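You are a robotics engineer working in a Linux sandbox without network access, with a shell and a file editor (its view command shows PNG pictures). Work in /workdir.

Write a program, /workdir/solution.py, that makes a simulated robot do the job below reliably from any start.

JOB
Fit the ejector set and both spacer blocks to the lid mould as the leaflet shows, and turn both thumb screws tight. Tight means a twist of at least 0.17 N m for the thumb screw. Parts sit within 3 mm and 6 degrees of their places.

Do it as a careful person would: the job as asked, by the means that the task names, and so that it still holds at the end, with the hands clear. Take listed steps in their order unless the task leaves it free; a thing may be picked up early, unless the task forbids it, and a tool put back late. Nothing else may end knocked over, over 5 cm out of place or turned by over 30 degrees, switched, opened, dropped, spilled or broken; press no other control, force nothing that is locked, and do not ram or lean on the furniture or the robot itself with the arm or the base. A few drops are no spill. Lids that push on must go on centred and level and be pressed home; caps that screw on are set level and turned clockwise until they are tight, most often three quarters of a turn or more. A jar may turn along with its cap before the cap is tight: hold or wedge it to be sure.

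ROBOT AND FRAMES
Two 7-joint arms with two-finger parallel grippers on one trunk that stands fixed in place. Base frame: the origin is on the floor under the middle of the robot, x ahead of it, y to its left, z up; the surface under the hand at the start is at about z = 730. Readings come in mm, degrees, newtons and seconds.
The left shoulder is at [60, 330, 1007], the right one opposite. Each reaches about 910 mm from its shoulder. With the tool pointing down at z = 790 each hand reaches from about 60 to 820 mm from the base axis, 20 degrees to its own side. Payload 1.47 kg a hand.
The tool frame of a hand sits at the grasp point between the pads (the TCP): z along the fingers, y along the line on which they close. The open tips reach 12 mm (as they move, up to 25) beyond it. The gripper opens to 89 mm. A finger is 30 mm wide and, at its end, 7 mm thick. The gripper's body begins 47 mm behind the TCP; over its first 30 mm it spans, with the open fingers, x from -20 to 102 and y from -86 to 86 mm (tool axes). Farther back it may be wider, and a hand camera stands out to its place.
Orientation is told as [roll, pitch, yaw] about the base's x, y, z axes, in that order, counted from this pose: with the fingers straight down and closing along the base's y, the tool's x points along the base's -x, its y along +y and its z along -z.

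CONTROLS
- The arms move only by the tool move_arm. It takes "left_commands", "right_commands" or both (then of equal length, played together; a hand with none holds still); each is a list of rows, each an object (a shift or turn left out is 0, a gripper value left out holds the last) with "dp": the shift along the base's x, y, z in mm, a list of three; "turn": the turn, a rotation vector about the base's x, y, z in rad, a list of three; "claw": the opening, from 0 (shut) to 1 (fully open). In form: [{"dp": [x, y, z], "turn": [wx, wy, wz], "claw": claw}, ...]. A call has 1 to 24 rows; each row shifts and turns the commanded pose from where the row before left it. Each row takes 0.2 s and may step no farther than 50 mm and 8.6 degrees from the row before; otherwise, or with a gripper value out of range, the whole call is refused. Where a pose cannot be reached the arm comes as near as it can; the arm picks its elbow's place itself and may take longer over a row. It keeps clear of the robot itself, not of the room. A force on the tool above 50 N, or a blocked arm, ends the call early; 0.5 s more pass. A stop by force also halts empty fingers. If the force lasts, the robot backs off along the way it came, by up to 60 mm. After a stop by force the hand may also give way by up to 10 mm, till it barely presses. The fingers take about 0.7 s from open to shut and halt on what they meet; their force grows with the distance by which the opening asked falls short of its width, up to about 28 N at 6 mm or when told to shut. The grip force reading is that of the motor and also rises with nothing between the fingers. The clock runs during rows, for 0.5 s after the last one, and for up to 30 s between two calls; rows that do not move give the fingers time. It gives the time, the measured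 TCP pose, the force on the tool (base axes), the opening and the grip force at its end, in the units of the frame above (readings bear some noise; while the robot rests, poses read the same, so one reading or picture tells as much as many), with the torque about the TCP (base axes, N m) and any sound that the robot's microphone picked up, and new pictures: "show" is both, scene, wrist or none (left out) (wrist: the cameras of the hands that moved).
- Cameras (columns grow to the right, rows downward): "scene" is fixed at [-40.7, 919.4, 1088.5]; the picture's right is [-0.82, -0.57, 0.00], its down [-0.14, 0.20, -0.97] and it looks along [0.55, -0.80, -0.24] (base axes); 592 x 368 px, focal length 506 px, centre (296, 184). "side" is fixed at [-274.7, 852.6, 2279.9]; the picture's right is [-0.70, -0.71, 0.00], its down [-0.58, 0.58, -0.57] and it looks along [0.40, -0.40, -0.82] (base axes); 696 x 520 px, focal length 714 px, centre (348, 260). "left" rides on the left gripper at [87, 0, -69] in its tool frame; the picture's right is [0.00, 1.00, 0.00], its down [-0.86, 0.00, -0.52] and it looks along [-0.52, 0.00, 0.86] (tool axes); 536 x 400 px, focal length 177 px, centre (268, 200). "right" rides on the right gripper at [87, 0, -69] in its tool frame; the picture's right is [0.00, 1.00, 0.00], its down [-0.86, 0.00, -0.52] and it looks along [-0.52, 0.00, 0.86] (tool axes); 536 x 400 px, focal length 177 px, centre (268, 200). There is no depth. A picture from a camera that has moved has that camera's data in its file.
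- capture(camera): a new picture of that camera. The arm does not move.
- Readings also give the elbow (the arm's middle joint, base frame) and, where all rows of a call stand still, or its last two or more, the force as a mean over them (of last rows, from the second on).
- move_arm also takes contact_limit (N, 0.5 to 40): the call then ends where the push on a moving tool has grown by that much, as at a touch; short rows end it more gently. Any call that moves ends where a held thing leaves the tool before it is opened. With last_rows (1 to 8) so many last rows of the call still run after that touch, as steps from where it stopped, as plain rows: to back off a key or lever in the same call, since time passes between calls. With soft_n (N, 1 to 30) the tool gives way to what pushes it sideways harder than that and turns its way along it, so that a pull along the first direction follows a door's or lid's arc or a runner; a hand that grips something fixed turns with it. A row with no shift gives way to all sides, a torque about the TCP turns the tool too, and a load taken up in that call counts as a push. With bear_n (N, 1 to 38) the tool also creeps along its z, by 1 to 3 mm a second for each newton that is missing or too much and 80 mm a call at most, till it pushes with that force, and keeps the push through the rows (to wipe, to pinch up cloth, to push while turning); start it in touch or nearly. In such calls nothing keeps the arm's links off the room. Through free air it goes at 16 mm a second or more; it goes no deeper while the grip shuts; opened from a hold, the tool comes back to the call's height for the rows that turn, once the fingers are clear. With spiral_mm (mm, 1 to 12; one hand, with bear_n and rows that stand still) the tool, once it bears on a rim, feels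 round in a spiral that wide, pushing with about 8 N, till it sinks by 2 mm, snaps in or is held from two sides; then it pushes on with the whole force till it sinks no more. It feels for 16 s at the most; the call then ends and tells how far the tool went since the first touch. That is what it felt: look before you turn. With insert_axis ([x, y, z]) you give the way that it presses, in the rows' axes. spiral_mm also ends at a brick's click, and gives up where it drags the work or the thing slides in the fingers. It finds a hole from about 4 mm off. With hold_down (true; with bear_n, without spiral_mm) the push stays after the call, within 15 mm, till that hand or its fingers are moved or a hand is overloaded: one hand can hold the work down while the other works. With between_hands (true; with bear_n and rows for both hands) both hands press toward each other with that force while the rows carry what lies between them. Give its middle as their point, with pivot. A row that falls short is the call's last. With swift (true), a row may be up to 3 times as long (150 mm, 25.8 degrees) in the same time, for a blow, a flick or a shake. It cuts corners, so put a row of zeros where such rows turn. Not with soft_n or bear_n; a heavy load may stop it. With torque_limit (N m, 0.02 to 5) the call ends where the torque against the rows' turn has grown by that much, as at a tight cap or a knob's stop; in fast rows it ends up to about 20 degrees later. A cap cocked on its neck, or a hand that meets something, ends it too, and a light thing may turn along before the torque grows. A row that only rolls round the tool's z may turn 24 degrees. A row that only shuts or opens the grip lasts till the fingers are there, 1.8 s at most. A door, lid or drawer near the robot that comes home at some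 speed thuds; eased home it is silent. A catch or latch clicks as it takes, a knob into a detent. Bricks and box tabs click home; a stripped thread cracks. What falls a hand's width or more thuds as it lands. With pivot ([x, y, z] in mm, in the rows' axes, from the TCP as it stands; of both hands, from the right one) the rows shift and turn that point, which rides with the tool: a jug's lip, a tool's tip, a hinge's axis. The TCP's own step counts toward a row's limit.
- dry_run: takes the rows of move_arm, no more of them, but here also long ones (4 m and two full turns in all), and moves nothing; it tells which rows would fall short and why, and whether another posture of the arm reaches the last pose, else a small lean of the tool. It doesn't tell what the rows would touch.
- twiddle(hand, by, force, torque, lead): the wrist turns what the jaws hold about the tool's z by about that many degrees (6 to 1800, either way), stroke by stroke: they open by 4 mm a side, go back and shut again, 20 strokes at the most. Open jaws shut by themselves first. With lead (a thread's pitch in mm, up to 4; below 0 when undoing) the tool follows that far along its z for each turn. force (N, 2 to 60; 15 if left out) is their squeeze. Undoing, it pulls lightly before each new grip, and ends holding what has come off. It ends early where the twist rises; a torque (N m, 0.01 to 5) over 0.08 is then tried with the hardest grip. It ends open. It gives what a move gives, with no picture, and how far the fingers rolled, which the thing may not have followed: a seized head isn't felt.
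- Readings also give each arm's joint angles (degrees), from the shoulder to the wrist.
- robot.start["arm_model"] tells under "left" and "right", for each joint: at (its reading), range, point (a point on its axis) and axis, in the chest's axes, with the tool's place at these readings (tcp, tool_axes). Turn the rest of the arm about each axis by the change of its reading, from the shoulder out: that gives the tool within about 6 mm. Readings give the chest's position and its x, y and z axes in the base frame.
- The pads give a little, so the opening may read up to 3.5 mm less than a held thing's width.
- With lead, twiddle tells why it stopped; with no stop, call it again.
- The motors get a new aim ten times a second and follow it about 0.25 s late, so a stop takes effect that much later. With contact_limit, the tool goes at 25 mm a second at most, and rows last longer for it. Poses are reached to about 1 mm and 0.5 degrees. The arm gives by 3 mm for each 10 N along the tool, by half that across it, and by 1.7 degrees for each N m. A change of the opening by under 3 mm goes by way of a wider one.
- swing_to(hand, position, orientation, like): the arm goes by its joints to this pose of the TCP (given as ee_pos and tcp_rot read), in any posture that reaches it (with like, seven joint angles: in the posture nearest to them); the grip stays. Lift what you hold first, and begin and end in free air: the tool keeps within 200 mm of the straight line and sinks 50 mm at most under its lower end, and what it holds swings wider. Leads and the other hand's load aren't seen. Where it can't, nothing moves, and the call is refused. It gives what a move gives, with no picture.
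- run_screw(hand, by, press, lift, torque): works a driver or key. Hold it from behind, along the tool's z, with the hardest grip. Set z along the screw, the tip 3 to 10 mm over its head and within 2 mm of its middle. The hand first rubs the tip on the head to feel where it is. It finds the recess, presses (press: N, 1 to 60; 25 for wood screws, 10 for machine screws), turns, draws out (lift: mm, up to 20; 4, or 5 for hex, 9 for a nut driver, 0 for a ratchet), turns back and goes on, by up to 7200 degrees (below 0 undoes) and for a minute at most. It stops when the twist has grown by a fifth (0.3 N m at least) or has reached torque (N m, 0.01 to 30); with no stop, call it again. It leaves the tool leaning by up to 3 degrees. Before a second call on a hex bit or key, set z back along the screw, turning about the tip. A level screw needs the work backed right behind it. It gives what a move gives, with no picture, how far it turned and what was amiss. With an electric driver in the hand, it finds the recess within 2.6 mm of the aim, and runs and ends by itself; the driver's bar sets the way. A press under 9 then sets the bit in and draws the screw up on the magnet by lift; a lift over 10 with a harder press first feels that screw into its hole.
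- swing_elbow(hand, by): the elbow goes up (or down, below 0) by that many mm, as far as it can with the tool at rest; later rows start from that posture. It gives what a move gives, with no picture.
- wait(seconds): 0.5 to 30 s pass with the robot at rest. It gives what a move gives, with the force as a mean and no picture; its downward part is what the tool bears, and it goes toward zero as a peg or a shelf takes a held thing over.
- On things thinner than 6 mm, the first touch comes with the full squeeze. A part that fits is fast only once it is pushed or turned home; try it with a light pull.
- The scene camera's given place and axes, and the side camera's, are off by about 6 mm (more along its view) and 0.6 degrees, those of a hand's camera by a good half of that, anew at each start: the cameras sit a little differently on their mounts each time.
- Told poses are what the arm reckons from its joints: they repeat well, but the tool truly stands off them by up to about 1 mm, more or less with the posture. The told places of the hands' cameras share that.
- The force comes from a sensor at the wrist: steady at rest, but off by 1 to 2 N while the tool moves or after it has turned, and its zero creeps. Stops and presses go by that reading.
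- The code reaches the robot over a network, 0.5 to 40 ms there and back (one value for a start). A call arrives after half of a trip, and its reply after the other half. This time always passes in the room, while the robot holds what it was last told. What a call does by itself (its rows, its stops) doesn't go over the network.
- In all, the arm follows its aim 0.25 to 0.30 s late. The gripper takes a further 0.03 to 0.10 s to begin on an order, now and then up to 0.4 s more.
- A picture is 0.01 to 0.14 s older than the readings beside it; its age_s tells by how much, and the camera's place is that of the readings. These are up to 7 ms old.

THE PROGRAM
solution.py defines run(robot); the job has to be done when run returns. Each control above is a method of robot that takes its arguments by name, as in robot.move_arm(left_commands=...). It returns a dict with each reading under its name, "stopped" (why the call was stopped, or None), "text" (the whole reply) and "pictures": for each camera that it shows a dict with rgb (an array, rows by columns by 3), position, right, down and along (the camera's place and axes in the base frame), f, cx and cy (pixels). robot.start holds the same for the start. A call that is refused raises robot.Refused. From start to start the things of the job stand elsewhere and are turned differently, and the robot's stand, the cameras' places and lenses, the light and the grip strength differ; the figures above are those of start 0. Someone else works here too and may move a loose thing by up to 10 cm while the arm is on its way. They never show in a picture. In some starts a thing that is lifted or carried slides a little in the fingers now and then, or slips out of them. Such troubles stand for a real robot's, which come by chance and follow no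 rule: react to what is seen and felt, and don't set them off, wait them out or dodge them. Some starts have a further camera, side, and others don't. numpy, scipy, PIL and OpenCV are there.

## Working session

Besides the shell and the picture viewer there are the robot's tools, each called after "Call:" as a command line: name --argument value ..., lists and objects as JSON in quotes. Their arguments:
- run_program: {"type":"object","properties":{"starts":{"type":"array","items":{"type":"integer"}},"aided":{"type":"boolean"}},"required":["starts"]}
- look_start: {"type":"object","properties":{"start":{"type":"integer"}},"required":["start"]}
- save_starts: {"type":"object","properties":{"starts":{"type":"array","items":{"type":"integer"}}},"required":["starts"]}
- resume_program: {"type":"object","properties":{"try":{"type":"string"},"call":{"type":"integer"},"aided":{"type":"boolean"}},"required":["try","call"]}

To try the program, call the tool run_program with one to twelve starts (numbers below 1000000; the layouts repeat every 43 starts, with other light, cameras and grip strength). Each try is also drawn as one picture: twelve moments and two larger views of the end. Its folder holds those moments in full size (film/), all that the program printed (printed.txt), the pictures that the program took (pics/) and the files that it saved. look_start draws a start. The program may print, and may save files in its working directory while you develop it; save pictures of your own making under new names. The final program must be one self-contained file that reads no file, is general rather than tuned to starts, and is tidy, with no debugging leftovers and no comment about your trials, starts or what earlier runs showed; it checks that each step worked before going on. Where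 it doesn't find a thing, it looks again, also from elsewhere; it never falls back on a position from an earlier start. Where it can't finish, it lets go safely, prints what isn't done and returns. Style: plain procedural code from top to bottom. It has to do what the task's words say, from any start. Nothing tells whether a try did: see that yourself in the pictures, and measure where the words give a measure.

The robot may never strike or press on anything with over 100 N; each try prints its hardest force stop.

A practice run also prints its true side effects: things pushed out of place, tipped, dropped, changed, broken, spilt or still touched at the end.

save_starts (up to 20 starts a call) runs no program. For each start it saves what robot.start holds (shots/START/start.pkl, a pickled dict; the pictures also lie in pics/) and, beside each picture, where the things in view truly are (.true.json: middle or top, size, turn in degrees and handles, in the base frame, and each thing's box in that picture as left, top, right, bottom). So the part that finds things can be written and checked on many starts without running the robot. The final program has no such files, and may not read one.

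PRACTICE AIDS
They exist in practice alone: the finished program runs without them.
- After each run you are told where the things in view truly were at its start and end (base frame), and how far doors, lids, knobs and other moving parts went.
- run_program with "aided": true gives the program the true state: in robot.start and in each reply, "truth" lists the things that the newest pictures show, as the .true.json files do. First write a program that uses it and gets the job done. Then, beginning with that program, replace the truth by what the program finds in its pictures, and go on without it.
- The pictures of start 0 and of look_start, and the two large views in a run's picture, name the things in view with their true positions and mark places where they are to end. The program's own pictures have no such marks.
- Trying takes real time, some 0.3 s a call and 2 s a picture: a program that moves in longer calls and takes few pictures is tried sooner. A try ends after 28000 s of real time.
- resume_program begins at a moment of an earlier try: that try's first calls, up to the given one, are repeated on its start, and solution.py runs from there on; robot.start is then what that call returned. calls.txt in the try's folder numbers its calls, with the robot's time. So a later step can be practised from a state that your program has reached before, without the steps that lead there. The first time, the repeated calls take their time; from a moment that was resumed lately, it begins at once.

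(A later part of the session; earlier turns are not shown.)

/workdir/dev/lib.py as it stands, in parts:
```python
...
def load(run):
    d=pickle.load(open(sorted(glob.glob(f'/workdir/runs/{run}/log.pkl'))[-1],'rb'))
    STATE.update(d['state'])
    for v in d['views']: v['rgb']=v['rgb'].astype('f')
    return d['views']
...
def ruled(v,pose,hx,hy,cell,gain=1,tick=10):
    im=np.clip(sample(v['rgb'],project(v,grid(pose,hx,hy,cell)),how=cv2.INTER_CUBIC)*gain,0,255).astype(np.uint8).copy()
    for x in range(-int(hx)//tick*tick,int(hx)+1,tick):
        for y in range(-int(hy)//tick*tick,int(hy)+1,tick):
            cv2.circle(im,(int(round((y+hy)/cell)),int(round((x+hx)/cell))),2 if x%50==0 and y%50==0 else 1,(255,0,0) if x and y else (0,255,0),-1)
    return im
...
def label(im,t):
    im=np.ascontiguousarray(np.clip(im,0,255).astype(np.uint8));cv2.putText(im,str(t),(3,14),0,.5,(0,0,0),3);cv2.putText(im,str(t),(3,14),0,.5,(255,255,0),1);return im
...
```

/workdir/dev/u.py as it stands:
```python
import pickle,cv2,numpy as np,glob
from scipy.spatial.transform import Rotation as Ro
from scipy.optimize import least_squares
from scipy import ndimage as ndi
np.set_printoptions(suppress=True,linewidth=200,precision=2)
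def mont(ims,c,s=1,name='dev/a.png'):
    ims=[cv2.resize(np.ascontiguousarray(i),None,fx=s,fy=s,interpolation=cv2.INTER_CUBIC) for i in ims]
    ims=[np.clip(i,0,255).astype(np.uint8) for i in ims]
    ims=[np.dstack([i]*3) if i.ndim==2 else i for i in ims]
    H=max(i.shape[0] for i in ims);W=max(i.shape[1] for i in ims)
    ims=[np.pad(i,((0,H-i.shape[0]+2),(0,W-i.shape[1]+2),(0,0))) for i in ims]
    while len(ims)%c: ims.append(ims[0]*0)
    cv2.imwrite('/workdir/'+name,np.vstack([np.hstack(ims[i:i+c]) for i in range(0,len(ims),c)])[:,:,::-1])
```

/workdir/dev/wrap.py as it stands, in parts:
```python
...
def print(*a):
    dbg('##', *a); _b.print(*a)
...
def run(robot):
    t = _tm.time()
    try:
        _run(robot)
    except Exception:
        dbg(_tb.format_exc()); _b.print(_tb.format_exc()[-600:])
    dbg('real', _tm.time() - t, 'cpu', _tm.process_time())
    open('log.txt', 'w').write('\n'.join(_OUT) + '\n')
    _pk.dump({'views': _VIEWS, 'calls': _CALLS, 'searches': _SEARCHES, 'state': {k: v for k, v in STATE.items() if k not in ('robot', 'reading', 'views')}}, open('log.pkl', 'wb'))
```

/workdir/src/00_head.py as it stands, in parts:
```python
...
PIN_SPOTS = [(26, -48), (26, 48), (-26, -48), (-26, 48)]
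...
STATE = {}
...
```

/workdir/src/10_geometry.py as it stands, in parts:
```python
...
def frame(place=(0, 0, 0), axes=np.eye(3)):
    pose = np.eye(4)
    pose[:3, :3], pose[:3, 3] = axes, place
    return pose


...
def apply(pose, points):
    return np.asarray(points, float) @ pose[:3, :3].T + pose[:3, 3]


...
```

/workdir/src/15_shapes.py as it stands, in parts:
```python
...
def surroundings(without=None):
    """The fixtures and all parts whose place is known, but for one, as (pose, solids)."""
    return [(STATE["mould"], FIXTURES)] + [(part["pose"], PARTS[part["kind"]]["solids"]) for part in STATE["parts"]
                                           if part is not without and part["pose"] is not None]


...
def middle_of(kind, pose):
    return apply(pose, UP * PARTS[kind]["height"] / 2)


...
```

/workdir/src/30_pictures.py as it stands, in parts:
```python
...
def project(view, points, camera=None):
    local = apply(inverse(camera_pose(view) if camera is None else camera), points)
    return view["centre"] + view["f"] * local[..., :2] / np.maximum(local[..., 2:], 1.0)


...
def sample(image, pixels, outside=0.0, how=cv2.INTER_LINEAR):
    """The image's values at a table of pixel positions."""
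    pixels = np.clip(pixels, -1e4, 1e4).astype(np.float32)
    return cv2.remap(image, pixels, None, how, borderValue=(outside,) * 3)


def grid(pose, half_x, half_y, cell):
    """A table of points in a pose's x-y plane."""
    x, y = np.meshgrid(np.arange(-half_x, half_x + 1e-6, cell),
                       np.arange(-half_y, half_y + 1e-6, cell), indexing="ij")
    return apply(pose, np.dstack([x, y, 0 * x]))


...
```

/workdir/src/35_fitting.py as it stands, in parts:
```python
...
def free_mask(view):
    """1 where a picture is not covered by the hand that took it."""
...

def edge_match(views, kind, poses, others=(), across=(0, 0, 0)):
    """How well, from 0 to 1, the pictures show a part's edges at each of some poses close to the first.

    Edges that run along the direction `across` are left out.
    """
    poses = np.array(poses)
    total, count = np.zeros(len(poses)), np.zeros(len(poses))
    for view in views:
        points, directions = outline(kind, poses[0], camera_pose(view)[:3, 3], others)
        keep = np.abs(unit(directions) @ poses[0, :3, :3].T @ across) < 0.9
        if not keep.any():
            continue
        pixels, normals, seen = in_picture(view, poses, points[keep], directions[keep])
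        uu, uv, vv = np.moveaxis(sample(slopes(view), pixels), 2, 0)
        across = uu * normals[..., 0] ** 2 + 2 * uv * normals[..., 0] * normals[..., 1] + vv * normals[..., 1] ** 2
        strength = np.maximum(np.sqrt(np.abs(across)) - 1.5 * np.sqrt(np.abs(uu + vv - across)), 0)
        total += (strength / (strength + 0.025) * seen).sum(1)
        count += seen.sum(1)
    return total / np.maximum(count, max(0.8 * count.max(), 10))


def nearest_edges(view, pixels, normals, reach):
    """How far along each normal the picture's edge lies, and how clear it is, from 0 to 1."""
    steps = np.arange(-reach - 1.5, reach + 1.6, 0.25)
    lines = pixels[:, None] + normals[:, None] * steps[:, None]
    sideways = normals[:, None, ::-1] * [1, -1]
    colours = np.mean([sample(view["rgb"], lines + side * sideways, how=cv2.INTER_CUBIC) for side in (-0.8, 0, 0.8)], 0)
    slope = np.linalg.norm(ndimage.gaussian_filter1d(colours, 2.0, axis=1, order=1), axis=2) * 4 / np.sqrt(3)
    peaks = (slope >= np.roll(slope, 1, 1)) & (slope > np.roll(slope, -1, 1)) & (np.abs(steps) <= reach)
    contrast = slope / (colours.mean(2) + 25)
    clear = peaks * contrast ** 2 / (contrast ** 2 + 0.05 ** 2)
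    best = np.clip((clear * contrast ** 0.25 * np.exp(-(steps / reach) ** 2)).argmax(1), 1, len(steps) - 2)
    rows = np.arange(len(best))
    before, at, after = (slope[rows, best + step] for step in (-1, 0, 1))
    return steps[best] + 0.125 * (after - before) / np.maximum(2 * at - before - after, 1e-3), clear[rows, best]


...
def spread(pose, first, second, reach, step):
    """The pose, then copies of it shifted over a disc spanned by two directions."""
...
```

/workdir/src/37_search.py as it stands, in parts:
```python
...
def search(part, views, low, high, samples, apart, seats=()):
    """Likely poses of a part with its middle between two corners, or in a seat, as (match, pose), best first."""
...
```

```bash
cd /workdir && for s in 7; do echo "--- $s"; grep -vE '^[0-9]|^   view|^entry' runs/010_start$s/log.txt | cut -c1-190; done
```

```text
--- 7
calib left 45 [3.21, -0.16, 7.86, -0.06, 0.14, -0.0, 2.29, -3.26, -0.25, -0.04] 0.13 [547.79, -94.76, 741.75] -0.04
calib right 48 [1.81, -3.17, 0.62, 0.05, 0.29, -0.04, -0.07, -0.25, -0.25, 0.0] 0.06 [547.72, -95.01, 741.51] -0.04
search 0 spacer block 100000 0.45/0/1.0 0.45/0/1.0 0.25/15/0.0 [-101.0, -323.0, 24.0]
search 1 spacer block 15000 0.42/0/1.0 0.27/9/1.0 0.26/8/1.0 [-101.0, -323.0, 24.0]
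search 2 spacer block 100000 0.44/0/1.0 0.25/15/0.0 0.23/52/1.0 [-112.0, 343.0, 24.0]
search 3 spacer block 15000 0.45/0/1.0 0.28/20/1.0 0.17/17/0.0 [-112.0, 343.0, 24.0]
search 4 spring sleeve 100000 0.61/0/1.0 0.50/0/1.0 0.34/2/-0.0 [-164.0, 39.0, 10.0]
search 5 spring sleeve 15000 0.70/0/1.0 0.32/3/-0.0 [-164.0, 39.0, 10.0]
search 6 spring sleeve 100000 0.50/0/1.0 0.24/2/-0.0 0.22/2/0.0 [-224.0, 63.0, -2.0]
search 7 spring sleeve 15000 0.64/0/1.0 0.29/4/-0.0 0.28/3/-0.0 [-224.0, 63.0, -2.0]
===== guide pillar (0, 78)
plan guide pillar 0.55 ('right', 12, 36, 0, [0.0, 0.0, 68.9], [(180, [0.0, -0.0, 0.0]), (210, [0.0, -0.0, 0.0])])
confirm guide pillar 0.72 [0.06, 0.13, -0.01] turn 0.11
hold 0.73 0.73 0.0 [0.83] [0.17, -0.05, 0.0] 0.16
engage [0.0, 0.0, 0.0] [-0.11, -0.11, 0.0] depth 6.51 False
push 0.09 [-0.29, -0.01, 0.0] False
confirm guide pillar 0.75 [0.04, 0.22, -0.01] turn 0.31
===== guide pillar (0, -78)
plan guide pillar 0.0 ('right', 12, 36, 0, [0.0, 0.0, 68.9], [(180, [0.0, -0.0, 0.0]), (195, [0.0, -0.0, 0.0])])
confirm guide pillar 0.75 [-0.04, 0.15, -0.01] turn 0.22
## the guide pillar left the fingers; trying again
search 8 guide pillar 100000 0.46/1/1.0 0.30/177/-0.0 0.30/160/-0.0 [-155.0, -242.0, 35.0]
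search 9 guide pillar 15000 0.51/1/1.0 0.19/35/0.0 0.18/40/0.0 [-155.0, -242.0, 35.0]
plan guide pillar 0.0 ('right', 12, 36, 0, [0.0, 0.0, 68.9], [(180, [0.0, -0.0, 0.0]), (195, [0.0, -0.0, 0.0])])
confirm guide pillar 0.76 [0.35, -0.25, -0.03] turn 0.67
hold 0.37 0.37 0.0 [0.67] [0.56, 0.2, -0.12] 0.18
engage [0.0, 0.0, 0.0] [0.27, -0.33, -0.0] depth 6.26 False
push 1.24 [-0.22, -0.21, -0.0] False
press guide pillar 0.12
confirm guide pillar 0.73 [-0.1, 0.11, -0.0] turn 0.19
===== spring sleeve (0, 78)
plan spring sleeve 2.75 ('right', 25, 49, 0, [0.0, 0.0, 27.9], [(243, [0.0, 0.0, -0.0]), (210, [0.0, -0.0, 0.0])])
confirm spring sleeve 0.08 [0.27, -0.53, -0.01] turn 0.03
## the spring sleeve is not where it was; trying again
search 10 spring sleeve 100000 0.65/1/1.0 0.36/2/-0.0 0.32/2/-0.0 [-175.0, -44.0, 10.0]
search 11 spring sleeve 15000 0.72/0/1.0 0.31/2/-0.0 0.28/3/-0.0 [-174.0, -44.0, 10.0]
plan spring sleeve 2.46 ('right', 25, 49, 0, [0.0, 0.0, 27.9], [(225, [0.0, -0.0, 0.0]), (210, [0.0, -0.0, 0.0])])
confirm spring sleeve 0.77 [-0.28, 0.09, -0.04] turn 0.26
hold 0.71 0.71 0.0 [0.72] [-0.04, -0.01, 0.02] 0.59
engage [0.0, 0.0, 0.0] [-0.01, 0.61, 0.0] depth 7.53 False
push 0.27 [-0.46, 0.39, 0.0] False
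confirm spring sleeve 0.69 [0.37, -0.19, 0.02] turn 0.04
confirm guide pillar 0.46 [0.02, -0.06, -0.0] turn 0.06
===== spring sleeve (0, -78)
plan spring sleeve 7.82 ('right', 25, 49, 6, [6.4, 0.0, 30.2], [(189, [-2.0, 15.0, 0.0]), (195, [-4.0, 14.0, 0.0])])
confirm spring sleeve 0.71 [-0.43, 0.17, -0.01] turn 0.22
## the spring sleeve left the fingers; trying again
search 12 spring sleeve 100000 0.66/0/1.0 0.39/2/-0.0 0.21/137/0.7 [-164.0, 19.0, 10.0]
search 13 spring sleeve 15000 0.70/0/1.0 0.31/3/-0.0 0.28/2/-0.0 [-164.0, 19.0, 10.0]
plan spring sleeve 2.08 ('right', 25, 49, 0, [0.0, 0.0, 27.9], [(230, [-0.0, -0.0, 0.0]), (195, [0.0, -0.0, 0.0])])
confirm spring sleeve 0.8 [-0.1, -0.17, -0.05] turn 0.11
hold 0.78 0.78 0.0 [0.79] [0.03, 0.04, 0.0] 0.55
engage [0.0, 0.0, 0.0] [0.65, 0.16, 0.0] depth 6.55 False
push -0.05 [-0.56, -0.05, 0.0] False
confirm spring sleeve 0.79 [0.58, 0.42, 0.02] turn 0.04
confirm guide pillar 0.66 [-0.17, -0.04, 0.0] turn 0.31
===== pin plate (0, 0)
plan pin plate 2.54 ('left', 44, 68, 0, [0.0, 0.0, 17.4], [(90, [0.0, -0.0, 0.0]), (90, [0.0, -0.0, 0.0])])
confirm pin plate 0.76 [-0.1, 0.02, 0.62] turn 0.01
## the pin plate left the fingers; trying again
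search 14 pin plate 100000 0.53/0/1.0 0.30/133/0.6 0.29/163/0.6 [46.0, 237.0, 15.0]
search 15 pin plate 15000 0.56/0/1.0 0.22/12/1.0 0.19/10/1.0 [45.0, 237.0, 14.0]
plan pin plate 2.33 ('left', 44, 68, 0, [0.0, 0.0, 17.4], [(90, [0.0, 0.0, -0.0]), (90, [0.0, -0.0, 0.0])])
confirm pin plate 0.71 [0.1, -0.27, -0.02] turn 0.09
hold 0.78 0.78 0.0 [0.8] [0.05, 0.29, -0.06] 0.17
engage [0.0, 0.0, 0.0] [0.02, 0.14, 0.27] depth 6.6 False
push 0.3 [0.13, -0.15, -0.08] False
confirm pin plate 0.71 [0.22, -0.36, 0.38] turn 0.1
confirm guide pillar 0.53 [0.14, 0.09, 0.01] turn 0.27
confirm guide pillar 0.83 [0.32, -0.14, 0.02] turn 0.6
===== ejector pin (26, -48)
plan ejector pin 1.47 ('right', 10, 34, 22, [0.0, 0.0, 80.9], [(240, [0.0, -0.0, 0.0]), (195, [0.0, -0.0, 0.0])])
confirm ejector pin 0.67 [-0.17, -0.36, 0.03] turn 0.67
hold 0.57 0.57 0.0 [0.84] [0.44, -0.27, -0.05] 0.3
engage [0.0, 0.0, 0.0] [0.04, -0.56, -0.0] depth 6.24 False
push -2.04 [0.61, -0.35, -0.0] False
press ejector pin 0.12
confirm ejector pin 0.79 [0.13, -0.15, 0.0] turn 0.33
===== ejector pin (26, 48)
plan ejector pin 1.08 ('left', 10, 34, 22, [0.0, 0.0, 80.9], [(150, [0.0, -0.0, 0.0]), (150, [0.0, -0.0, 0.0])])
confirm ejector pin 0.65 [-0.13, -0.04, -0.0] turn 0.16
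hold 0.51 0.51 0.0 [0.86] [0.42, -0.0, -0.01] 0.26
engage [0.0, 0.0, 0.0] [0.05, 0.11, 0.0] depth 7.02 False
push -1.92 [-0.2, 0.32, 0.0] False
press ejector pin -0.03
confirm ejector pin 0.84 [-0.25, 0.02, 0.02] turn 0.43
===== ejector pin (-26, -48)
plan ejector pin 2.08 ('right', 10, 34, 22, [0.0, 0.0, 80.9], [(240, [0.0, -0.0, 0.0]), (195, [0.0, -0.0, 0.0])])
confirm ejector pin 0.74 [-0.15, -0.18, 0.01] turn 0.41
hold 0.71 0.71 0.0 [0.81] [0.49, -0.4, -0.01] 0.47
engage [0.0, 0.0, 0.0] [-0.21, 0.1, 0.0] depth 6.4 False
push -0.7 [-0.49, -0.02, 0.0] False
press ejector pin 0.22
confirm ejector pin 0.93 [0.11, 0.01, 0.0] turn 0.22
===== ejector pin (-26, 48)
plan ejector pin 1.07 ('left', 10, 34, 22, [0.0, 0.0, 80.9], [(165, [0.0, -0.0, 0.0]), (135, [0.0, -0.0, 0.0])])
confirm ejector pin 0.74 [-0.16, -0.17, 0.0] turn 0.2
hold 0.47 0.47 0.0 [0.72] [0.63, 0.05, 0.05] 0.56
engage [0.0, 0.0, 0.0] [-0.19, 0.22, -0.0] depth 7.05 False
push -0.95 [0.0, -0.41, -0.0] False
press ejector pin 0.07
confirm ejector pin 0.85 [-0.15, -0.1, 0.0] turn 0.32
===== back plate (0, 0)
plan back plate 4.47 ('right', 44, 68, 6, [0.0, 0.0, 19.4], [(90, [0.0, -0.0, 0.0]), (270, [0.0, -0.0, 0.0])])
confirm back plate 0.79 [0.35, 0.14, 0.25] turn 0.04
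hold 0.82 0.82 0.0 [0.83] [-0.03, 0.14, -0.07] 0.13
engage [0.0, 0.0, 0.0] [-0.64, -0.75, 0.03] depth 6.12 False
push -1.52 [0.59, 0.52, -0.12] False
press back plate 0.52
confirm back plate 0.77 [-0.11, -0.82, 0.28] turn 0.12
===== thumb screw (0, 38)
plan thumb screw 0.45 ('right', 25, 49, 0, [0.0, 0.0, 45.9], [(165, [0.0, -0.0, 0.0]), (210, [0.0, -0.0, 0.0])])
confirm thumb screw 0.68 [0.42, 0.09, 0.08] turn 0.11
hold 0.71 0.71 0.0 [0.74] [0.36, 0.04, 0.05] 0.79
engage [0.0, 0.0, 0.0] [-0.48, 0.19, 0.0] depth 6.88 False
push 0.62 [0.55, 0.42, 0.0] False
press thumb screw 0.42
confirm thumb screw 0.78 [0.35, -1.55, -0.02] turn 0.45
confirm back plate 0.69 [0.72, -0.81, 0.04] turn 0.8
===== thumb screw (0, -38)
plan thumb screw 0.0 ('right', 25, 49, 0, [0.0, 0.0, 45.9], [(165, [0.0, -0.0, 0.0]), (195, [0.0, -0.0, 0.0])])
confirm thumb screw 0.69 [0.46, 0.14, 0.07] turn 0.25
hold 0.21 0.73 3.0 [0.75] [0.65, 0.09, -3.03] 0.85
engage [0.0, 0.0, 0.0] [0.28, -0.07, 0.0] depth 7.57 False
push 0.93 [-0.57, 1.27, 0.0] True
press thumb screw 0.42
confirm thumb screw 0.8 [-0.36, -0.77, 0.06] turn 0.32
confirm back plate 0.73 [-1.21, 0.83, -0.02] turn 0.92
===== spacer block (62, 0)
plan spacer block 0.48 ('right', 22, 46, 0, [0.0, 0.0, 47.0], [(87, [-0.0, 0.0, 0.0]), (270, [0.0, -0.0, 0.0])])
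confirm spacer block 0.82 [0.37, 0.01, 0.07] turn 0.09
hold 0.85 0.85 0.0 [0.84] [-0.02, -0.15, 0.04] 0.12
engage [0.0, 0.0, 0.0] [0.04, 0.52, 0.48] depth 5.91 False
push -0.21 [-0.16, -0.5, 0.36] False
confirm spacer block 0.81 [0.01, 0.31, 0.01] turn 0.41
===== spacer block (-62, 0)
plan spacer block 2.87 ('left', 22, 36, 0, [0.0, 0.0, 47.0], [(89, [-0.0, 0.0, 0.0]), (90, [0.0, -0.0, 0.0])])
confirm spacer block 0.78 [0.4, -0.12, 0.11] turn 0.13
hold 0.82 0.82 0.0 [0.84] [-0.03, 0.19, -0.36] 0.5
engage [0.0, 0.0, 0.0] [-0.09, -0.35, -0.32] depth 6.05 False
push -0.45 [-0.17, 0.22, -0.32] False
confirm spacer block 0.75 [0.07, -0.28, -0.14] turn 0.24
real 1247.57 cpu 83.97
```

View /workdir/runs/010_start7/film.png

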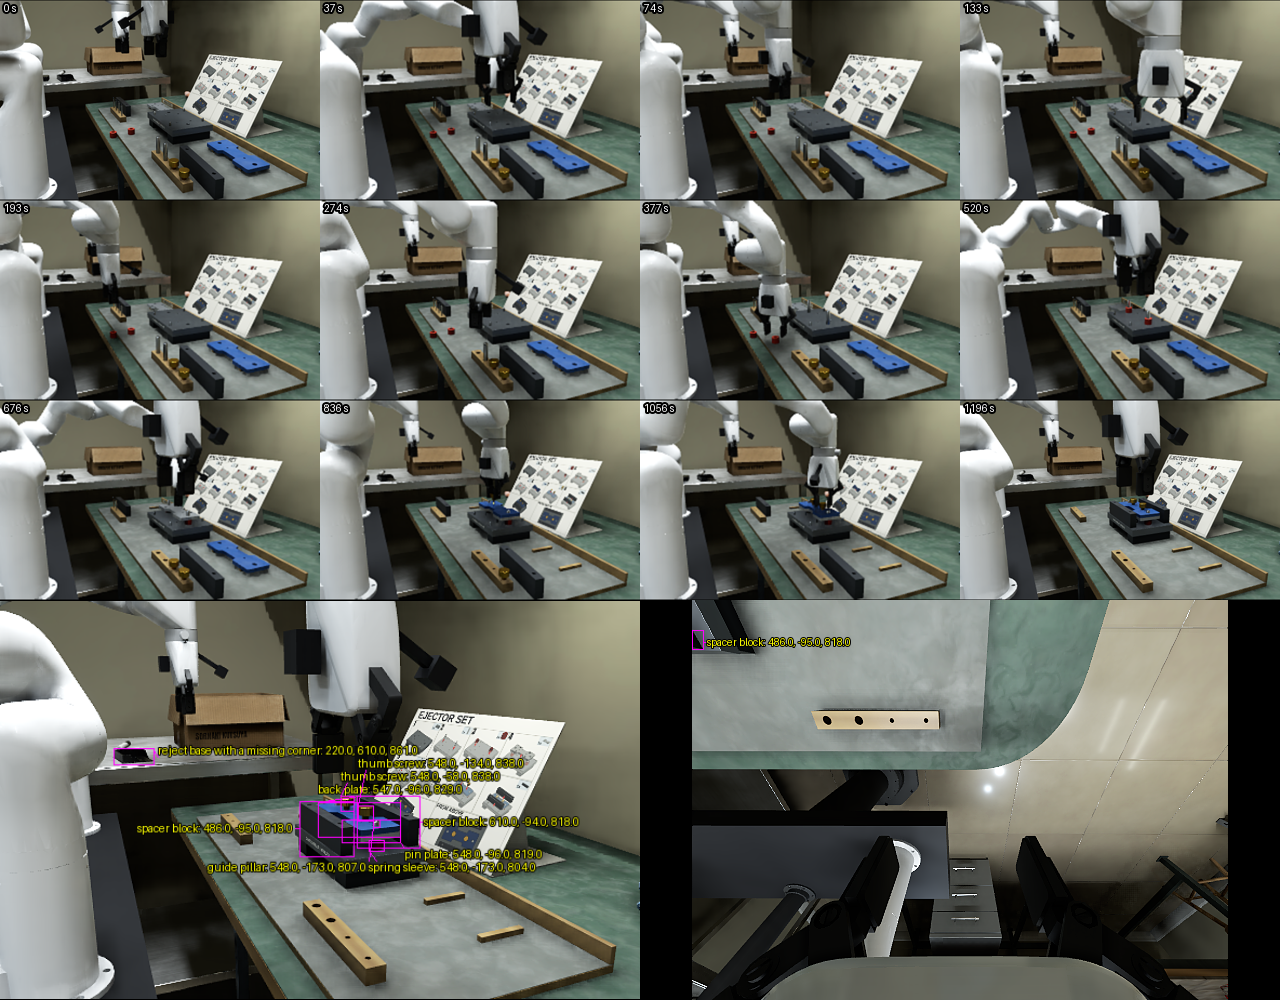

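```bash
cd /workdir && cat > dev/sum.py <<'EOF'
#!/usr/bin/env python3
"""compact summary of runs: dev/sum.py RUNPREFIX [start...]"""
import sys, glob, re
pre=sys.argv[1]
dirs=sorted(glob.glob(f'runs/{pre}_start*')) if len(sys.argv)==2 else [f'runs/{pre}_start{s}' for s in sys.argv[2:]]
for d in dirs:
    print('---',d)
    try: L=open(d+'/log.txt').read().split('\n')
    except Exception as e: print(e); continue
    line=''; n='0'
    def flush():
        global line
        if line: print(line)
        line=''
    eng=0
    for l in L:
        w=l.split()
        if not w: continue
        if w[0].isdigit():
            n=w[0]
            if 'twiddle' in l or 'tighten' in l: line+=' TW'
            continue
        if w[0]=='engage': eng+=1; continue
        if eng: line+=f' e{eng}'; eng=0
        if w[0]=='=====': flush(); line=f'{n} {w[1][:3]}{w[2][:3]}:'
        elif w[0]=='search': line+=f' [{"S" if w[4]=="100000" else "s"}{w[1]} {w[5]} {w[6]}]'
        elif w[0]=='plan': line+=f' P{w[3]}'+(w[4][2] if len(w)>5 else '-')
        elif w[0]=='confirm': line+=f' c{w[3]}'
        elif w[0]=='hold': line+=f' h{w[4]}'+(f'/slide{w[3]}' if w[3]!='0.0' else '')
        elif w[0]=='push': line+=f' pu{w[1]}'
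        elif w[0]=='press': line+=f' pr{w[3]}'
        elif w[0]=='##': line+=f'\n   {n} '+l+'\n     '
        elif w[0] in('view','entry'): pass
        elif w[0]=='calib': line+=' cal '+re.search(r'\] ([\d.]+) \[',l).group(1)
        else: line+='\n   '+l[:200]
    flush()
EOF
chmod +x dev/sum.py; dev/sum.py 010 4 9 10
```

```text
--- runs/010_start4
 cal 0.07 cal 0.06 [S0 0.56/0/1.0 0.43/0/1.0] [s1 0.41/0/1.0 0.25/20/1.0] [S2 0.43/0/1.0 0.27/15/0.0] [s3 0.32/0/1.0 0.13/17/-0.0] [s4 0.33/0/1.0 0.24/20/1.0] [s5 0.09/186/1.0 0.08/186/1.0] [S6 0.42/0/1.0 0.25/15/0.0] [s7 0.33/0/1.0 0.24/20/1.0] [s8 0.19/21/1.0 0.19/28/1.0] [S9 0.47/0/1.0 0.26/14/-0.0] [s10 0.32/0/1.0 0.22/11/1.0] [s11 0.14/166/-0.0 0.14/166/0.0] [S12 0.48/0/1.0 0.43/0/1.0] [s13 0.68/0/1.0 0.34/3/-0.0] [S14 0.43/0/1.0 0.26/2/0.0] [s15 0.60/0/1.0 0.31/3/0.0]
234 guipil: P1.25l c0.35 h[0.72] e1 pu-0.03 c0.8
259 guipil: P0.85r c0.7 h[0.82] e1 pu-0.09 c0.78
283 sprsle: P2.45l c0.8 h[0.64] e1 pu-0.12 c0.7 c0.63
307 sprsle: P3.91r c0.73 h[0.82] e1 pu0.27 c0.72 c0.64
331 pinpla: P1.43l c0.87 h[0.77] e1 pu0.25 c0.62 c0.38 c0.76
354 ejepin: P1.76l c0.77 h[0.79] e1 pu-2.28 pr0.23 c0.88
381 ejepin: P1.48l c0.77 h[0.81] e1 pu-2.25 pr-0.17 c0.86
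408 ejepin: P1.35l c0.79 h[0.71] e1 pu-1.61 pr0.03 c0.9
436 ejepin: P0.25l c0.79 h[0.71] e1 pu-0.72 pr0.13 c0.93
462 bacpla: P5.21r c0.75 h[0.81] e1 pu-1.57 pr0.3 c0.71
491 thuscr: P1.73r c0.75 h[0.72] e1 pu0.52 TW TW pr0.7 c0.73 c0.65
519 thuscr: P2.05r c0.69 h[0.76] e1 pu0.47 TW TW pr0.5 c0.76 c0.64
547 spablo: P1.63r c0.75 h[0.82] e1 pu-0.4 c0.77
569 spablo: P0.1l c0.75 h[0.83] e1 pu-0.17 c0.74
   real 1226.48 cpu 73.55
--- runs/010_start9
 cal 0.08 cal 0.09 [S0 0.46/0/1.0 0.45/0/1.0] [s1 0.38/0/1.0 0.25/13/1.0] [S2 0.44/0/1.0 0.20/16/0.0] [s3 0.39/0/1.0 0.28/9/1.0] [S4 0.46/0/1.0 0.46/1/1.0] [s5 0.70/0/1.0 0.34/2/-0.0] [S6 0.46/1/1.0 0.30/2/0.0] [s7 0.60/0/1.0 0.30/2/-0.0]
108 guipil: P1.58l c0.5 h[0.62] e1 pu0.15 c0.79
131 guipil: P0.51r c0.84 h[0.83] e1 pu0.24 c0.81
154 sprsle: P1.98l c0.78 h[0.57] e1 pu0.13 c0.68 c0.52
176 sprsle: P2.57r c0.88 h[0.78] e1 pu0.19 c0.8 c0.64
201 pinpla: P1.82l c0.71 h[0.76] e1 pu0.91 c0.66 c0.52 c0.73
226 ejepin: P0.74l c0.7 h[0.79] e1 pu-1.12 pr-0.17 c0.86
255 ejepin: P0.15l c0.78 h[0.82] e1 pu-2.13 pr0.13 c0.85
283 ejepin: P0.73l c0.78 h[0.66] e1 pu-0.73 pr0.23 c0.93
311 ejepin: P0.15l c0.78 h[0.71] e1 pu-1.69 pr0.33 c0.92
339 bacpla: P5.7r c0.79 h[0.87] e1 pu-1.03 pr1.13 c0.77
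368 thuscr: P1.45r c0.77 h[0.73] e1 pu0.9 TW TW pr1.13 c0.8 c0.71
394 thuscr: P0.78r c0.73 h[0.77] e1 pu0.82 TW TW pr0.93 c0.81 c0.77
420 spablo: P1.95l c0.78 h[0.82] e1 pu-0.4 c0.77
445 spablo: P1.4r c0.84
   459 ## the spacer block left the fingers; trying again
      [S8 0.39/0/1.0 0.20/132/0.7] [s9 0.42/0/1.0 0.27/9/1.0] P1.32r c0.84 h[0.86]/slide4.5 e1 pu0.08 c0.76
   real 1121.73 cpu 47.17
--- runs/010_start10
 cal 0.08 cal 0.07 [S0 0.48/0/1.0 0.44/1/1.0] [s1 0.43/0/1.0 0.29/15/1.0] [S2 0.44/1/1.0 0.30/264/0.6] [s3 0.43/0/1.0 0.26/9/1.0] [S4 0.66/1/1.0 0.52/0/1.0] [s5 0.73/0/1.0 0.35/2/-0.0] [S6 0.52/0/1.0 0.28/1/-0.0] [s7 0.75/1/1.0 0.34/2/0.0]
106 guipil: P1.22r c0.77 h[0.81] e1 pu0.24 c0.83
130 guipil: P0.86r c0.81 h[0.83] e1 pu-0.13 c0.71
151 sprsle: P2.92l c0.74 h[0.56] e1 pu-0.2 c0.6 c0.65
174 sprsle: P2.18r c0.79 h[0.83] e1 pu0.05 c0.7 c0.53
198 pinpla: P3.87l c0.74 h[0.78] e1 pu0.45 c0.64 c0.39 c0.77
220 ejepin: P1.05l c0.73 h[0.78]/slide2.5 e1 pu-1.32 pr0.35 c0.92
247 ejepin: P1.25l c0.74 h[0.81]/slide2.5 e1 pu-2.32 pr0.65 c0.9
275 ejepin: P2.39l c0.7 h[0.69] e1 pu-1.39 pr0.85 c0.91
304 ejepin: P1.83l c0.77 h[0.71] e1 pu-1.34 pr0.55 c0.92
332 bacpla: P4.97r c0.8 h[0.85] e1 pu-1.28 pr0.21 c0.77
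360 thuscr: P2.64r c0.78 h[0.71] e1 pu0.51 TW TW pr0.21 c0.74 c0.73
386 thuscr: P2.13r c0.76 h[0.78] e1 pu0.52 TW TW pr0.21 c0.81 c0.71
412 spablo: P0.83l c0.76 h[0.81] e1 pu-0.03 c0.78
439 spablo: P0.74r c0.75 h[0.85] e1 pu-0.08 c0.76
   real 1068.53 cpu 39.26
```

```bash
cd /workdir && cat dev/marks.py dev/views.py dev/lib.py | head -150; grep -n "view" runs/010_start4/log.txt | grep -E "hover guide|after pin plate"
```

```text
exec(open('/workdir/dev/lib.py').read())
V=load(sys.argv[1]);ims=[]
for i,v in enumerate(V):
    if len(sys.argv)>2 and not any((a==str(i)) if a.isdigit() else a in (v['tag'] or '') for a in sys.argv[2:]): continue
    for k,a,b,o in v.get('marks',[]):
        try: ims.append(label(overlay(v,[(k,a,Rd),(k,b,G)],others=o,gain=1.4,size=260,pad=12),f"{i} {v['tag']}"))
        except Exception as e: print(i,e)
mont(ims,min(7,len(ims)))
exec(open('/workdir/dev/lib.py').read())
ims=[]
for a in sys.argv[1:]:
    if '_' in a: V=load(a);continue
    for i,v in enumerate(V):
        if (a==str(i)) if a.isdigit() else a in (v['tag'] or ''): ims.append(label(255*(v['rgb']/255)**.7,f"{i} {v['tag']}"))
mont(ims,min(3 if len(ims) in (5,6,9) else 4,len(ims)),1 if len(ims)<7 else .9)
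import sys,glob
sys.path.insert(0,'/workdir/dev')
from u import *
for f in sorted(glob.glob('/workdir/src/*.py')): exec(compile(open(f).read(),f,'exec'))
def dbg(*a): print(*a)
def load(run):
    d=pickle.load(open(sorted(glob.glob(f'/workdir/runs/{run}/log.pkl'))[-1],'rb'))
    STATE.update(d['state'])
    for v in d['views']: v['rgb']=v['rgb'].astype('f')
    return d['views']
def start_views(s):
    d=pickle.load(open(f'/workdir/shots/{s}/start.pkl','rb'));STATE['reading']=d;STATE['mount']={}
    for h in HANDS:
        p=d['pictures'][h];STATE['mount'][h]=inverse(tool_pose(h))@frame(p['position'],np.array([p['right'],p['down'],p['along']]).T)
    return [as_view(h,d['pictures'][h]) for h in HANDS]
def truth(s):
    import json
    th={}
    for f in glob.glob(f'/workdir/shots/{s%43}/pics/*.true.json'):
        for t in json.load(open(f))['things']: th[(t['name'],tuple(t['centre']))]=t
    return list(th.values())
def ruled(v,pose,hx,hy,cell,gain=1,tick=10):
    im=np.clip(sample(v['rgb'],project(v,grid(pose,hx,hy,cell)),how=cv2.INTER_CUBIC)*gain,0,255).astype(np.uint8).copy()
    for x in range(-int(hx)//tick*tick,int(hx)+1,tick):
        for y in range(-int(hy)//tick*tick,int(hy)+1,tick):
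            cv2.circle(im,(int(round((y+hy)/cell)),int(round((x+hx)/cell))),2 if x%50==0 and y%50==0 else 1,(255,0,0) if x and y else (0,255,0),-1)
    return im
def overlay(v,items,s=3,pad=25,others=(),gain=1,size=None):
    px=[]
    for kind,pose,col in items:
        pts,_=outline(kind,pose,camera_pose(v)[:3,3],others);px.append((project(v,apply(pose,pts)),col))
    a=np.concatenate([p for p,c in px]);lo=np.clip(a.min(0)-pad,0,[500,370]).astype(int);hi=np.clip(a.max(0)+pad,lo+20,[536,400]).astype(int)
    if size: s=size/max(hi-lo)
    im=np.clip(255*(v['rgb'][lo[1]:hi[1],lo[0]:hi[0]]/255)**(1/gain),0,255).astype(np.uint8)
    im=cv2.resize(im,None,fx=s,fy=s,interpolation=cv2.INTER_CUBIC)
    for p,c in px:
        ok=sample(free_mask(v),p[None])[0]>.99
        for q in p[ok]: cv2.circle(im,tuple(np.round((q-lo+.5)*s-.5).astype(int).tolist()),1,c,-1)
    return im
def label(im,t):
    im=np.ascontiguousarray(np.clip(im,0,255).astype(np.uint8));cv2.putText(im,str(t),(3,14),0,.5,(0,0,0),3);cv2.putText(im,str(t),(3,14),0,.5,(255,255,0),1);return im
G,Rd,Cy=(0,255,0),(255,0,0),(0,255,255)
def full(v,items,g=.7):
    im=np.ascontiguousarray((255*(v['rgb']/255)**g).astype(np.uint8))
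    for k,P,c in items:
        pts,_=outline(k,P,camera_pose(v)[:3,3])
        for q in project(v,apply(P,pts)): cv2.circle(im,tuple(np.round(q).astype(int).tolist()),0 if is_round(k) else 1,c,-1)
    return im
def fresh():
    STATE['random']=np.random.default_rng(0)
    STATE['parts']=[{'kind':k,'pose':STATE['mould']@frame(h),'spot':None} for k in PARTS for h in PARTS[k]['stores']]
339:   view 76 hover guide pillar ([293.0, -87.0, 777.0], -90.0, 0)
373:   view 79 hover guide pillar ([293.0, -137.0, 777.0], -90.0, 0)
502:   view 90 after pin plate ([448.0, 104.0, 819.0], 91.0, 0)
```

```bash
cd /workdir && python3 dev/marks.py 010_start4 76 79 90 && cp dev/a.png dev/b.png && python3 dev/views.py 010_start4 76 79 90
```

```text
(no output)
```

View /workdir/dev/b.png

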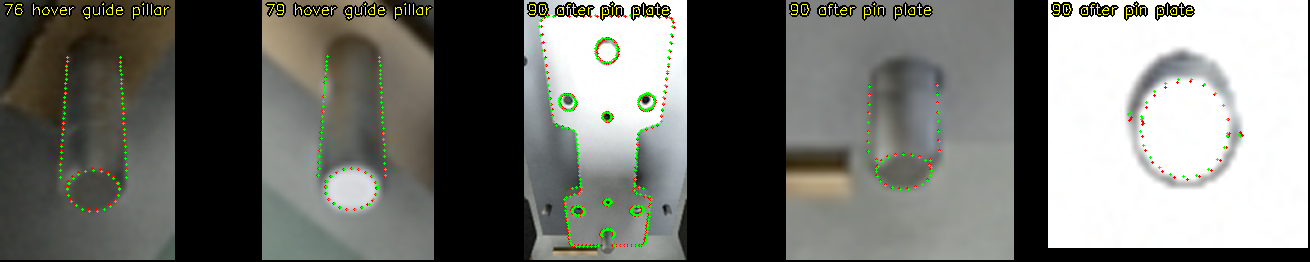

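View /workdir/dev/a.png

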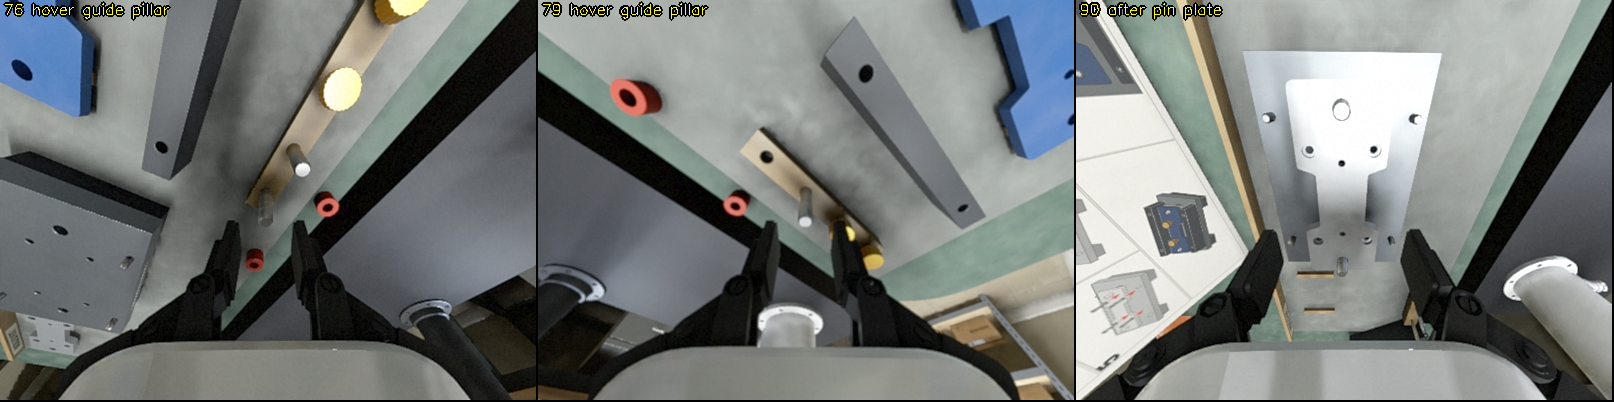

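```bash
cd /workdir && cat > dev/tmatch.py <<'EOF'
exec(open('/workdir/dev/lib.py').read())
import collections
rows=collections.defaultdict(list)
for pre in sys.argv[1:]:
  for d in sorted(glob.glob(f'/workdir/runs/{pre}_start*/log.pkl')):
    D=pickle.load(open(d,'rb'));STATE.update(D['state']);V=D['views']
    for n,S in enumerate(D['searches']):
        if S['args'][2]>50000: continue
        views=[dict(V[i],rgb=V[i]['rgb'].astype('f')) for i in S['views']]
        STATE['parts']=S['parts'];k=S['kind']
        for j,(a,P) in enumerate(S['results'][:3]):
            err=min([np.linalg.norm(middle_of(k,P)-t['centre']) for t in S['truth']],default=999)
            e=edge_match(views,k,[P],surroundings())[0]
            rows[k,'true' if err<1.6 and j==0 else 'false'].append('%.2f/%.2f'%(a,e))
for k in sorted(rows): print(k,*sorted(rows[k],reverse=k[1]=='false')[:22])
EOF
python3 dev/tmatch.py 010; grep -B3 "^##" runs/010_start7/log.txt runs/010_start9/log.txt -h | cut -c1-200
```

```text
141 252s pick_up/take_hold/set_opening r [391.7, -336.9, 810.8] [0.4, 0.2, 179.7] F [0.4, 0.0, -0.1] M [-0.01, 0.13, -0.01] w 12.0 27.7
142 254s fit_once/pick_up/shift r [392.0, -336.8, 840.5] [0.4, 0.3, 179.7] F [0.5, 0.0, -0.6] M [0.0, 0.09, 0.0] w 12.0 27.9
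143 255s fit_once/travel/go r [392.1, -336.8, 871.0] [0.4, 0.3, 179.7] F [0.6, 0.5, 0.0] M [-0.06, 0.09, -0.01] w 0.0 19.4
## the guide pillar left the fingers; trying again
--
193 330s pick_up/take_hold/look r [384.1, -56.0, 820.0] [-0.1, 0.0, -116.7] F [-0.0, -0.1, 0.1] M [0.01, -0.03, 0.03] w 49.2 0.1
   view 51 hover spring sleeve ([324.0, -32.0, 740.0], -151.0, 0)
confirm spring sleeve 0.08 [0.27, -0.53, -0.01] turn 0.03
## the spring sleeve is not where it was; trying again
--
entry [[-0.18, 0.19]]
245 430s fit_once/travel/go r [317.3, -32.8, 832.0] [-0.4, -15.1, -171.9] F [-0.1, 0.2, -0.5] M [-0.04, -0.01, 0.0] w 23.2 27.2
246 432s fit_once/travel/go r [451.8, -119.3, 837.6] [-0.1, -15.0, -168.0] F [0.4, -0.4, 0.0] M [0.01, 0.05, -0.02] w 0.0 22.4 stopped in row 11 (right hand): the held thing left the tool; the comm
## the spring sleeve left the fingers; trying again
--
entry [[0.16, 0.29], [-0.54, 0.14]]
300 518s fit_once/travel/go l [597.9, 175.7, 825.7] [-0.2, 0.1, 90.0] F [0.1, -0.4, -3.3] M [0.07, 0.01, 0.0] w 43.6 27.5
301 520s fit_once/travel/go l [580.5, 81.7, 872.6] [-0.2, 0.2, 89.8] F [0.2, 0.2, -1.1] M [-0.04, -0.01, 0.01] w 0.0 20.3 stopped in row 8 (left hand): the held thing left the tool; the comman
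## the pin plate left the fingers; trying again
--
457 929s fit_once/pick_up/shift r [467.1, -288.1, 818.5] [0.4, 0.1, 104.9] F [0.2, -0.4, -4.9] M [0.06, 0.03, 0.0] w 22.0 27.7
458 931s fit_once/travel/go r [466.8, -288.4, 850.4] [0.4, 0.2, 104.9] F [0.4, -0.2, -4.9] M [0.04, 0.07, 0.0] w 22.0 28.2
459 932s fit_once/travel/go r [471.8, -209.0, 850.8] [0.2, -0.3, 142.7] F [-0.4, 1.1, -0.1] M [-0.11, -0.04, -0.01] w 0.0 22.8 stopped in row 7 (right hand): the held thing left the tool; the comma
## the spacer block left the fingers; trying againTraceback (most recent call last):
  File "/workdir/dev/tmatch.py", line 13, in <module>
    e=edge_match(views,k,[P],surroundings())[0]
      ~~~~~~~~~~^^^^^^^^^^^^^^^^^^^^^^^^^^^^
  File "/workdir/src/35_fitting.py", line 44, in edge_match
    keep = np.abs(unit(directions) @ poses[0, :3, :3].T @ across) < 0.9
                  ~~~~~~~~~~~~~~~~~~~~~~~~~~~~~~~~~~~~~~^~~~~~~~
ValueError: matmul: Input operand 1 has a mismatch in its core dimension 0, with gufunc signature (n?,k),(k,m?)->(n?,m?) (size 1 is different from 3)
```

```bash
cd /workdir && python3 - <<'EOF'
import re
p='src/35_fitting.py';s=open(p).read()
s=s.replace('''def edge_match(views, kind, poses, others=(), across=(0, 0, 0)):''','''def edge_match(views, kind, poses, others=(), not_along=(0, 0, 0)):''')
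s=s.replace("along the direction `across` are","along the direction `not_along` are").replace(".T @ across) < 0.9",".T @ not_along) < 0.9")
s=s.replace("contrast = slope / (colours.mean(2) + 25)","contrast = slope / (np.abs(colours.mean(2)) + 25)")
open(p,'w').write(s)
EOF
python3 dev/tmatch.py 010
```

```text
('guide pillar', 'false') 0.19/0.36 0.18/0.35
('guide pillar', 'true') 0.51/0.63
('pin plate', 'false') 0.22/0.32 0.19/0.29
('pin plate', 'true') 0.56/0.79
('spacer block', 'false') 0.29/0.43 0.29/0.42 0.28/0.53 0.28/0.46 0.27/0.53 0.27/0.51 0.27/0.50 0.26/0.52 0.26/0.50 0.25/0.50 0.25/0.49 0.25/0.49 0.25/0.47 0.24/0.46 0.24/0.43 0.24/0.42 0.23/0.43 0.23/0.41 0.22/0.41 0.22/0.38 0.19/0.44 0.19/0.42
('spacer block', 'true') 0.32/0.66 0.32/0.70 0.33/0.67 0.33/0.69 0.38/0.78 0.39/0.77 0.41/0.78 0.42/0.78 0.42/0.81 0.43/0.69 0.43/0.82 0.45/0.76
('spring sleeve', 'false') 0.35/0.40 0.34/0.51 0.34/0.45 0.34/0.41 0.32/0.47 0.32/0.42 0.31/0.49 0.31/0.45 0.31/0.44 0.31/0.43 0.30/0.42 0.29/0.46 0.29/0.45 0.28/0.44 0.28/0.38 0.28/0.36 0.26/0.41
('spring sleeve', 'true') 0.60/0.80 0.60/0.81 0.64/0.81 0.68/0.83 0.70/0.80 0.70/0.82 0.70/0.85 0.72/0.82 0.73/0.84 0.75/0.84
```

```bash
cd /workdir && cat > dev/tpin.py <<'EOF'
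exec(open('/workdir/dev/lib.py').read())
ims=[];res={0:[],1:[]}
for d in sorted(glob.glob('/workdir/runs/010_start*'))+['/workdir/runs/009_start3','/workdir/runs/009_start5','/workdir/runs/009_start6','/workdir/runs/009_start38']:
    V=load(d.split('/')[-1]);n=-1
    for v in V:
        t=v['tag'] or ''
        if t in('after pin plate','after ejector pin'):
            n+=1
            if n==0: plate=v['marks'][0][2]
            for i,sp in enumerate(PIN_SPOTS):
                c=apply(plate,[[x,y,10] for x,y in PIN_SPOTS]);c=c[np.linalg.norm(c-apply(STATE['mould'],[*sp,82]),axis=1).argmin()]
                g=grid(frame(c),3.3,3.3,.4);inside=np.linalg.norm(g-c,axis=2)<3.3
                px=project(v,g);sh=np.log(sample(v['rgb'].mean(2),px)+25)[inside]
                if sample(free_mask(v),px).min()<1: continue
                val=np.percentile(sh,90)-np.percentile(sh,10)
                res[int(i<n)].append(val)
                if (i<n and val>.12) or (i>=n and val<.3): ims.append(label(ruled(v,frame(c),9,9,.18,tick=100),'%d %.2f'%(i<n,val)))
for k in res: print(k,len(res[k]),np.percentile(res[k],[0,5,25,50,75,95,100]).round(2))
if ims: mont(ims[:24],12)
EOF
python3 dev/tpin.py
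```

```text
0 68 [0.38 0.58 0.76 1.01 1.63 2.01 2.17]
1 80 [0.02 0.03 0.06 0.11 0.2  0.38 0.66]
```

View /workdir/dev/a.png

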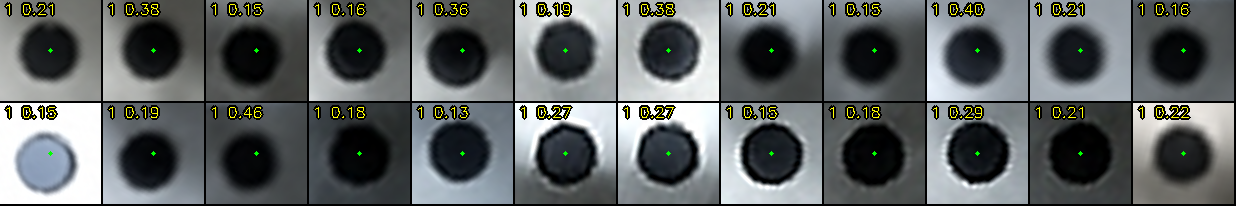

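```bash
cd /workdir && python3 - <<'EOF'
p='dev/tpin.py';s=open(p).read()
s=s.replace('''                val=np.percentile(sh,90)-np.percentile(sh,10)
''','''                disc=grid(frame(),4,4,.5).reshape(-1,3);disc=disc[np.linalg.norm(disc,axis=1)<3.7]
                cs=spread(frame(c),(1,0,0),(0,1,0),1.5,.5)[:,:3,3]
                val=np.log(sample(v['rgb'].mean(2),project(v,cs[:,None]+disc))+25).std(1).min()
''').replace('val>.12','val>.06').replace('val<.3','val<.15')
open(p,'w').write(s)
EOF
python3 dev/tpin.py
```

```text
0 68 [0.12 0.2  0.26 0.36 0.53 0.73 0.75]
1 80 [0.01 0.02 0.03 0.04 0.07 0.13 0.19]
```

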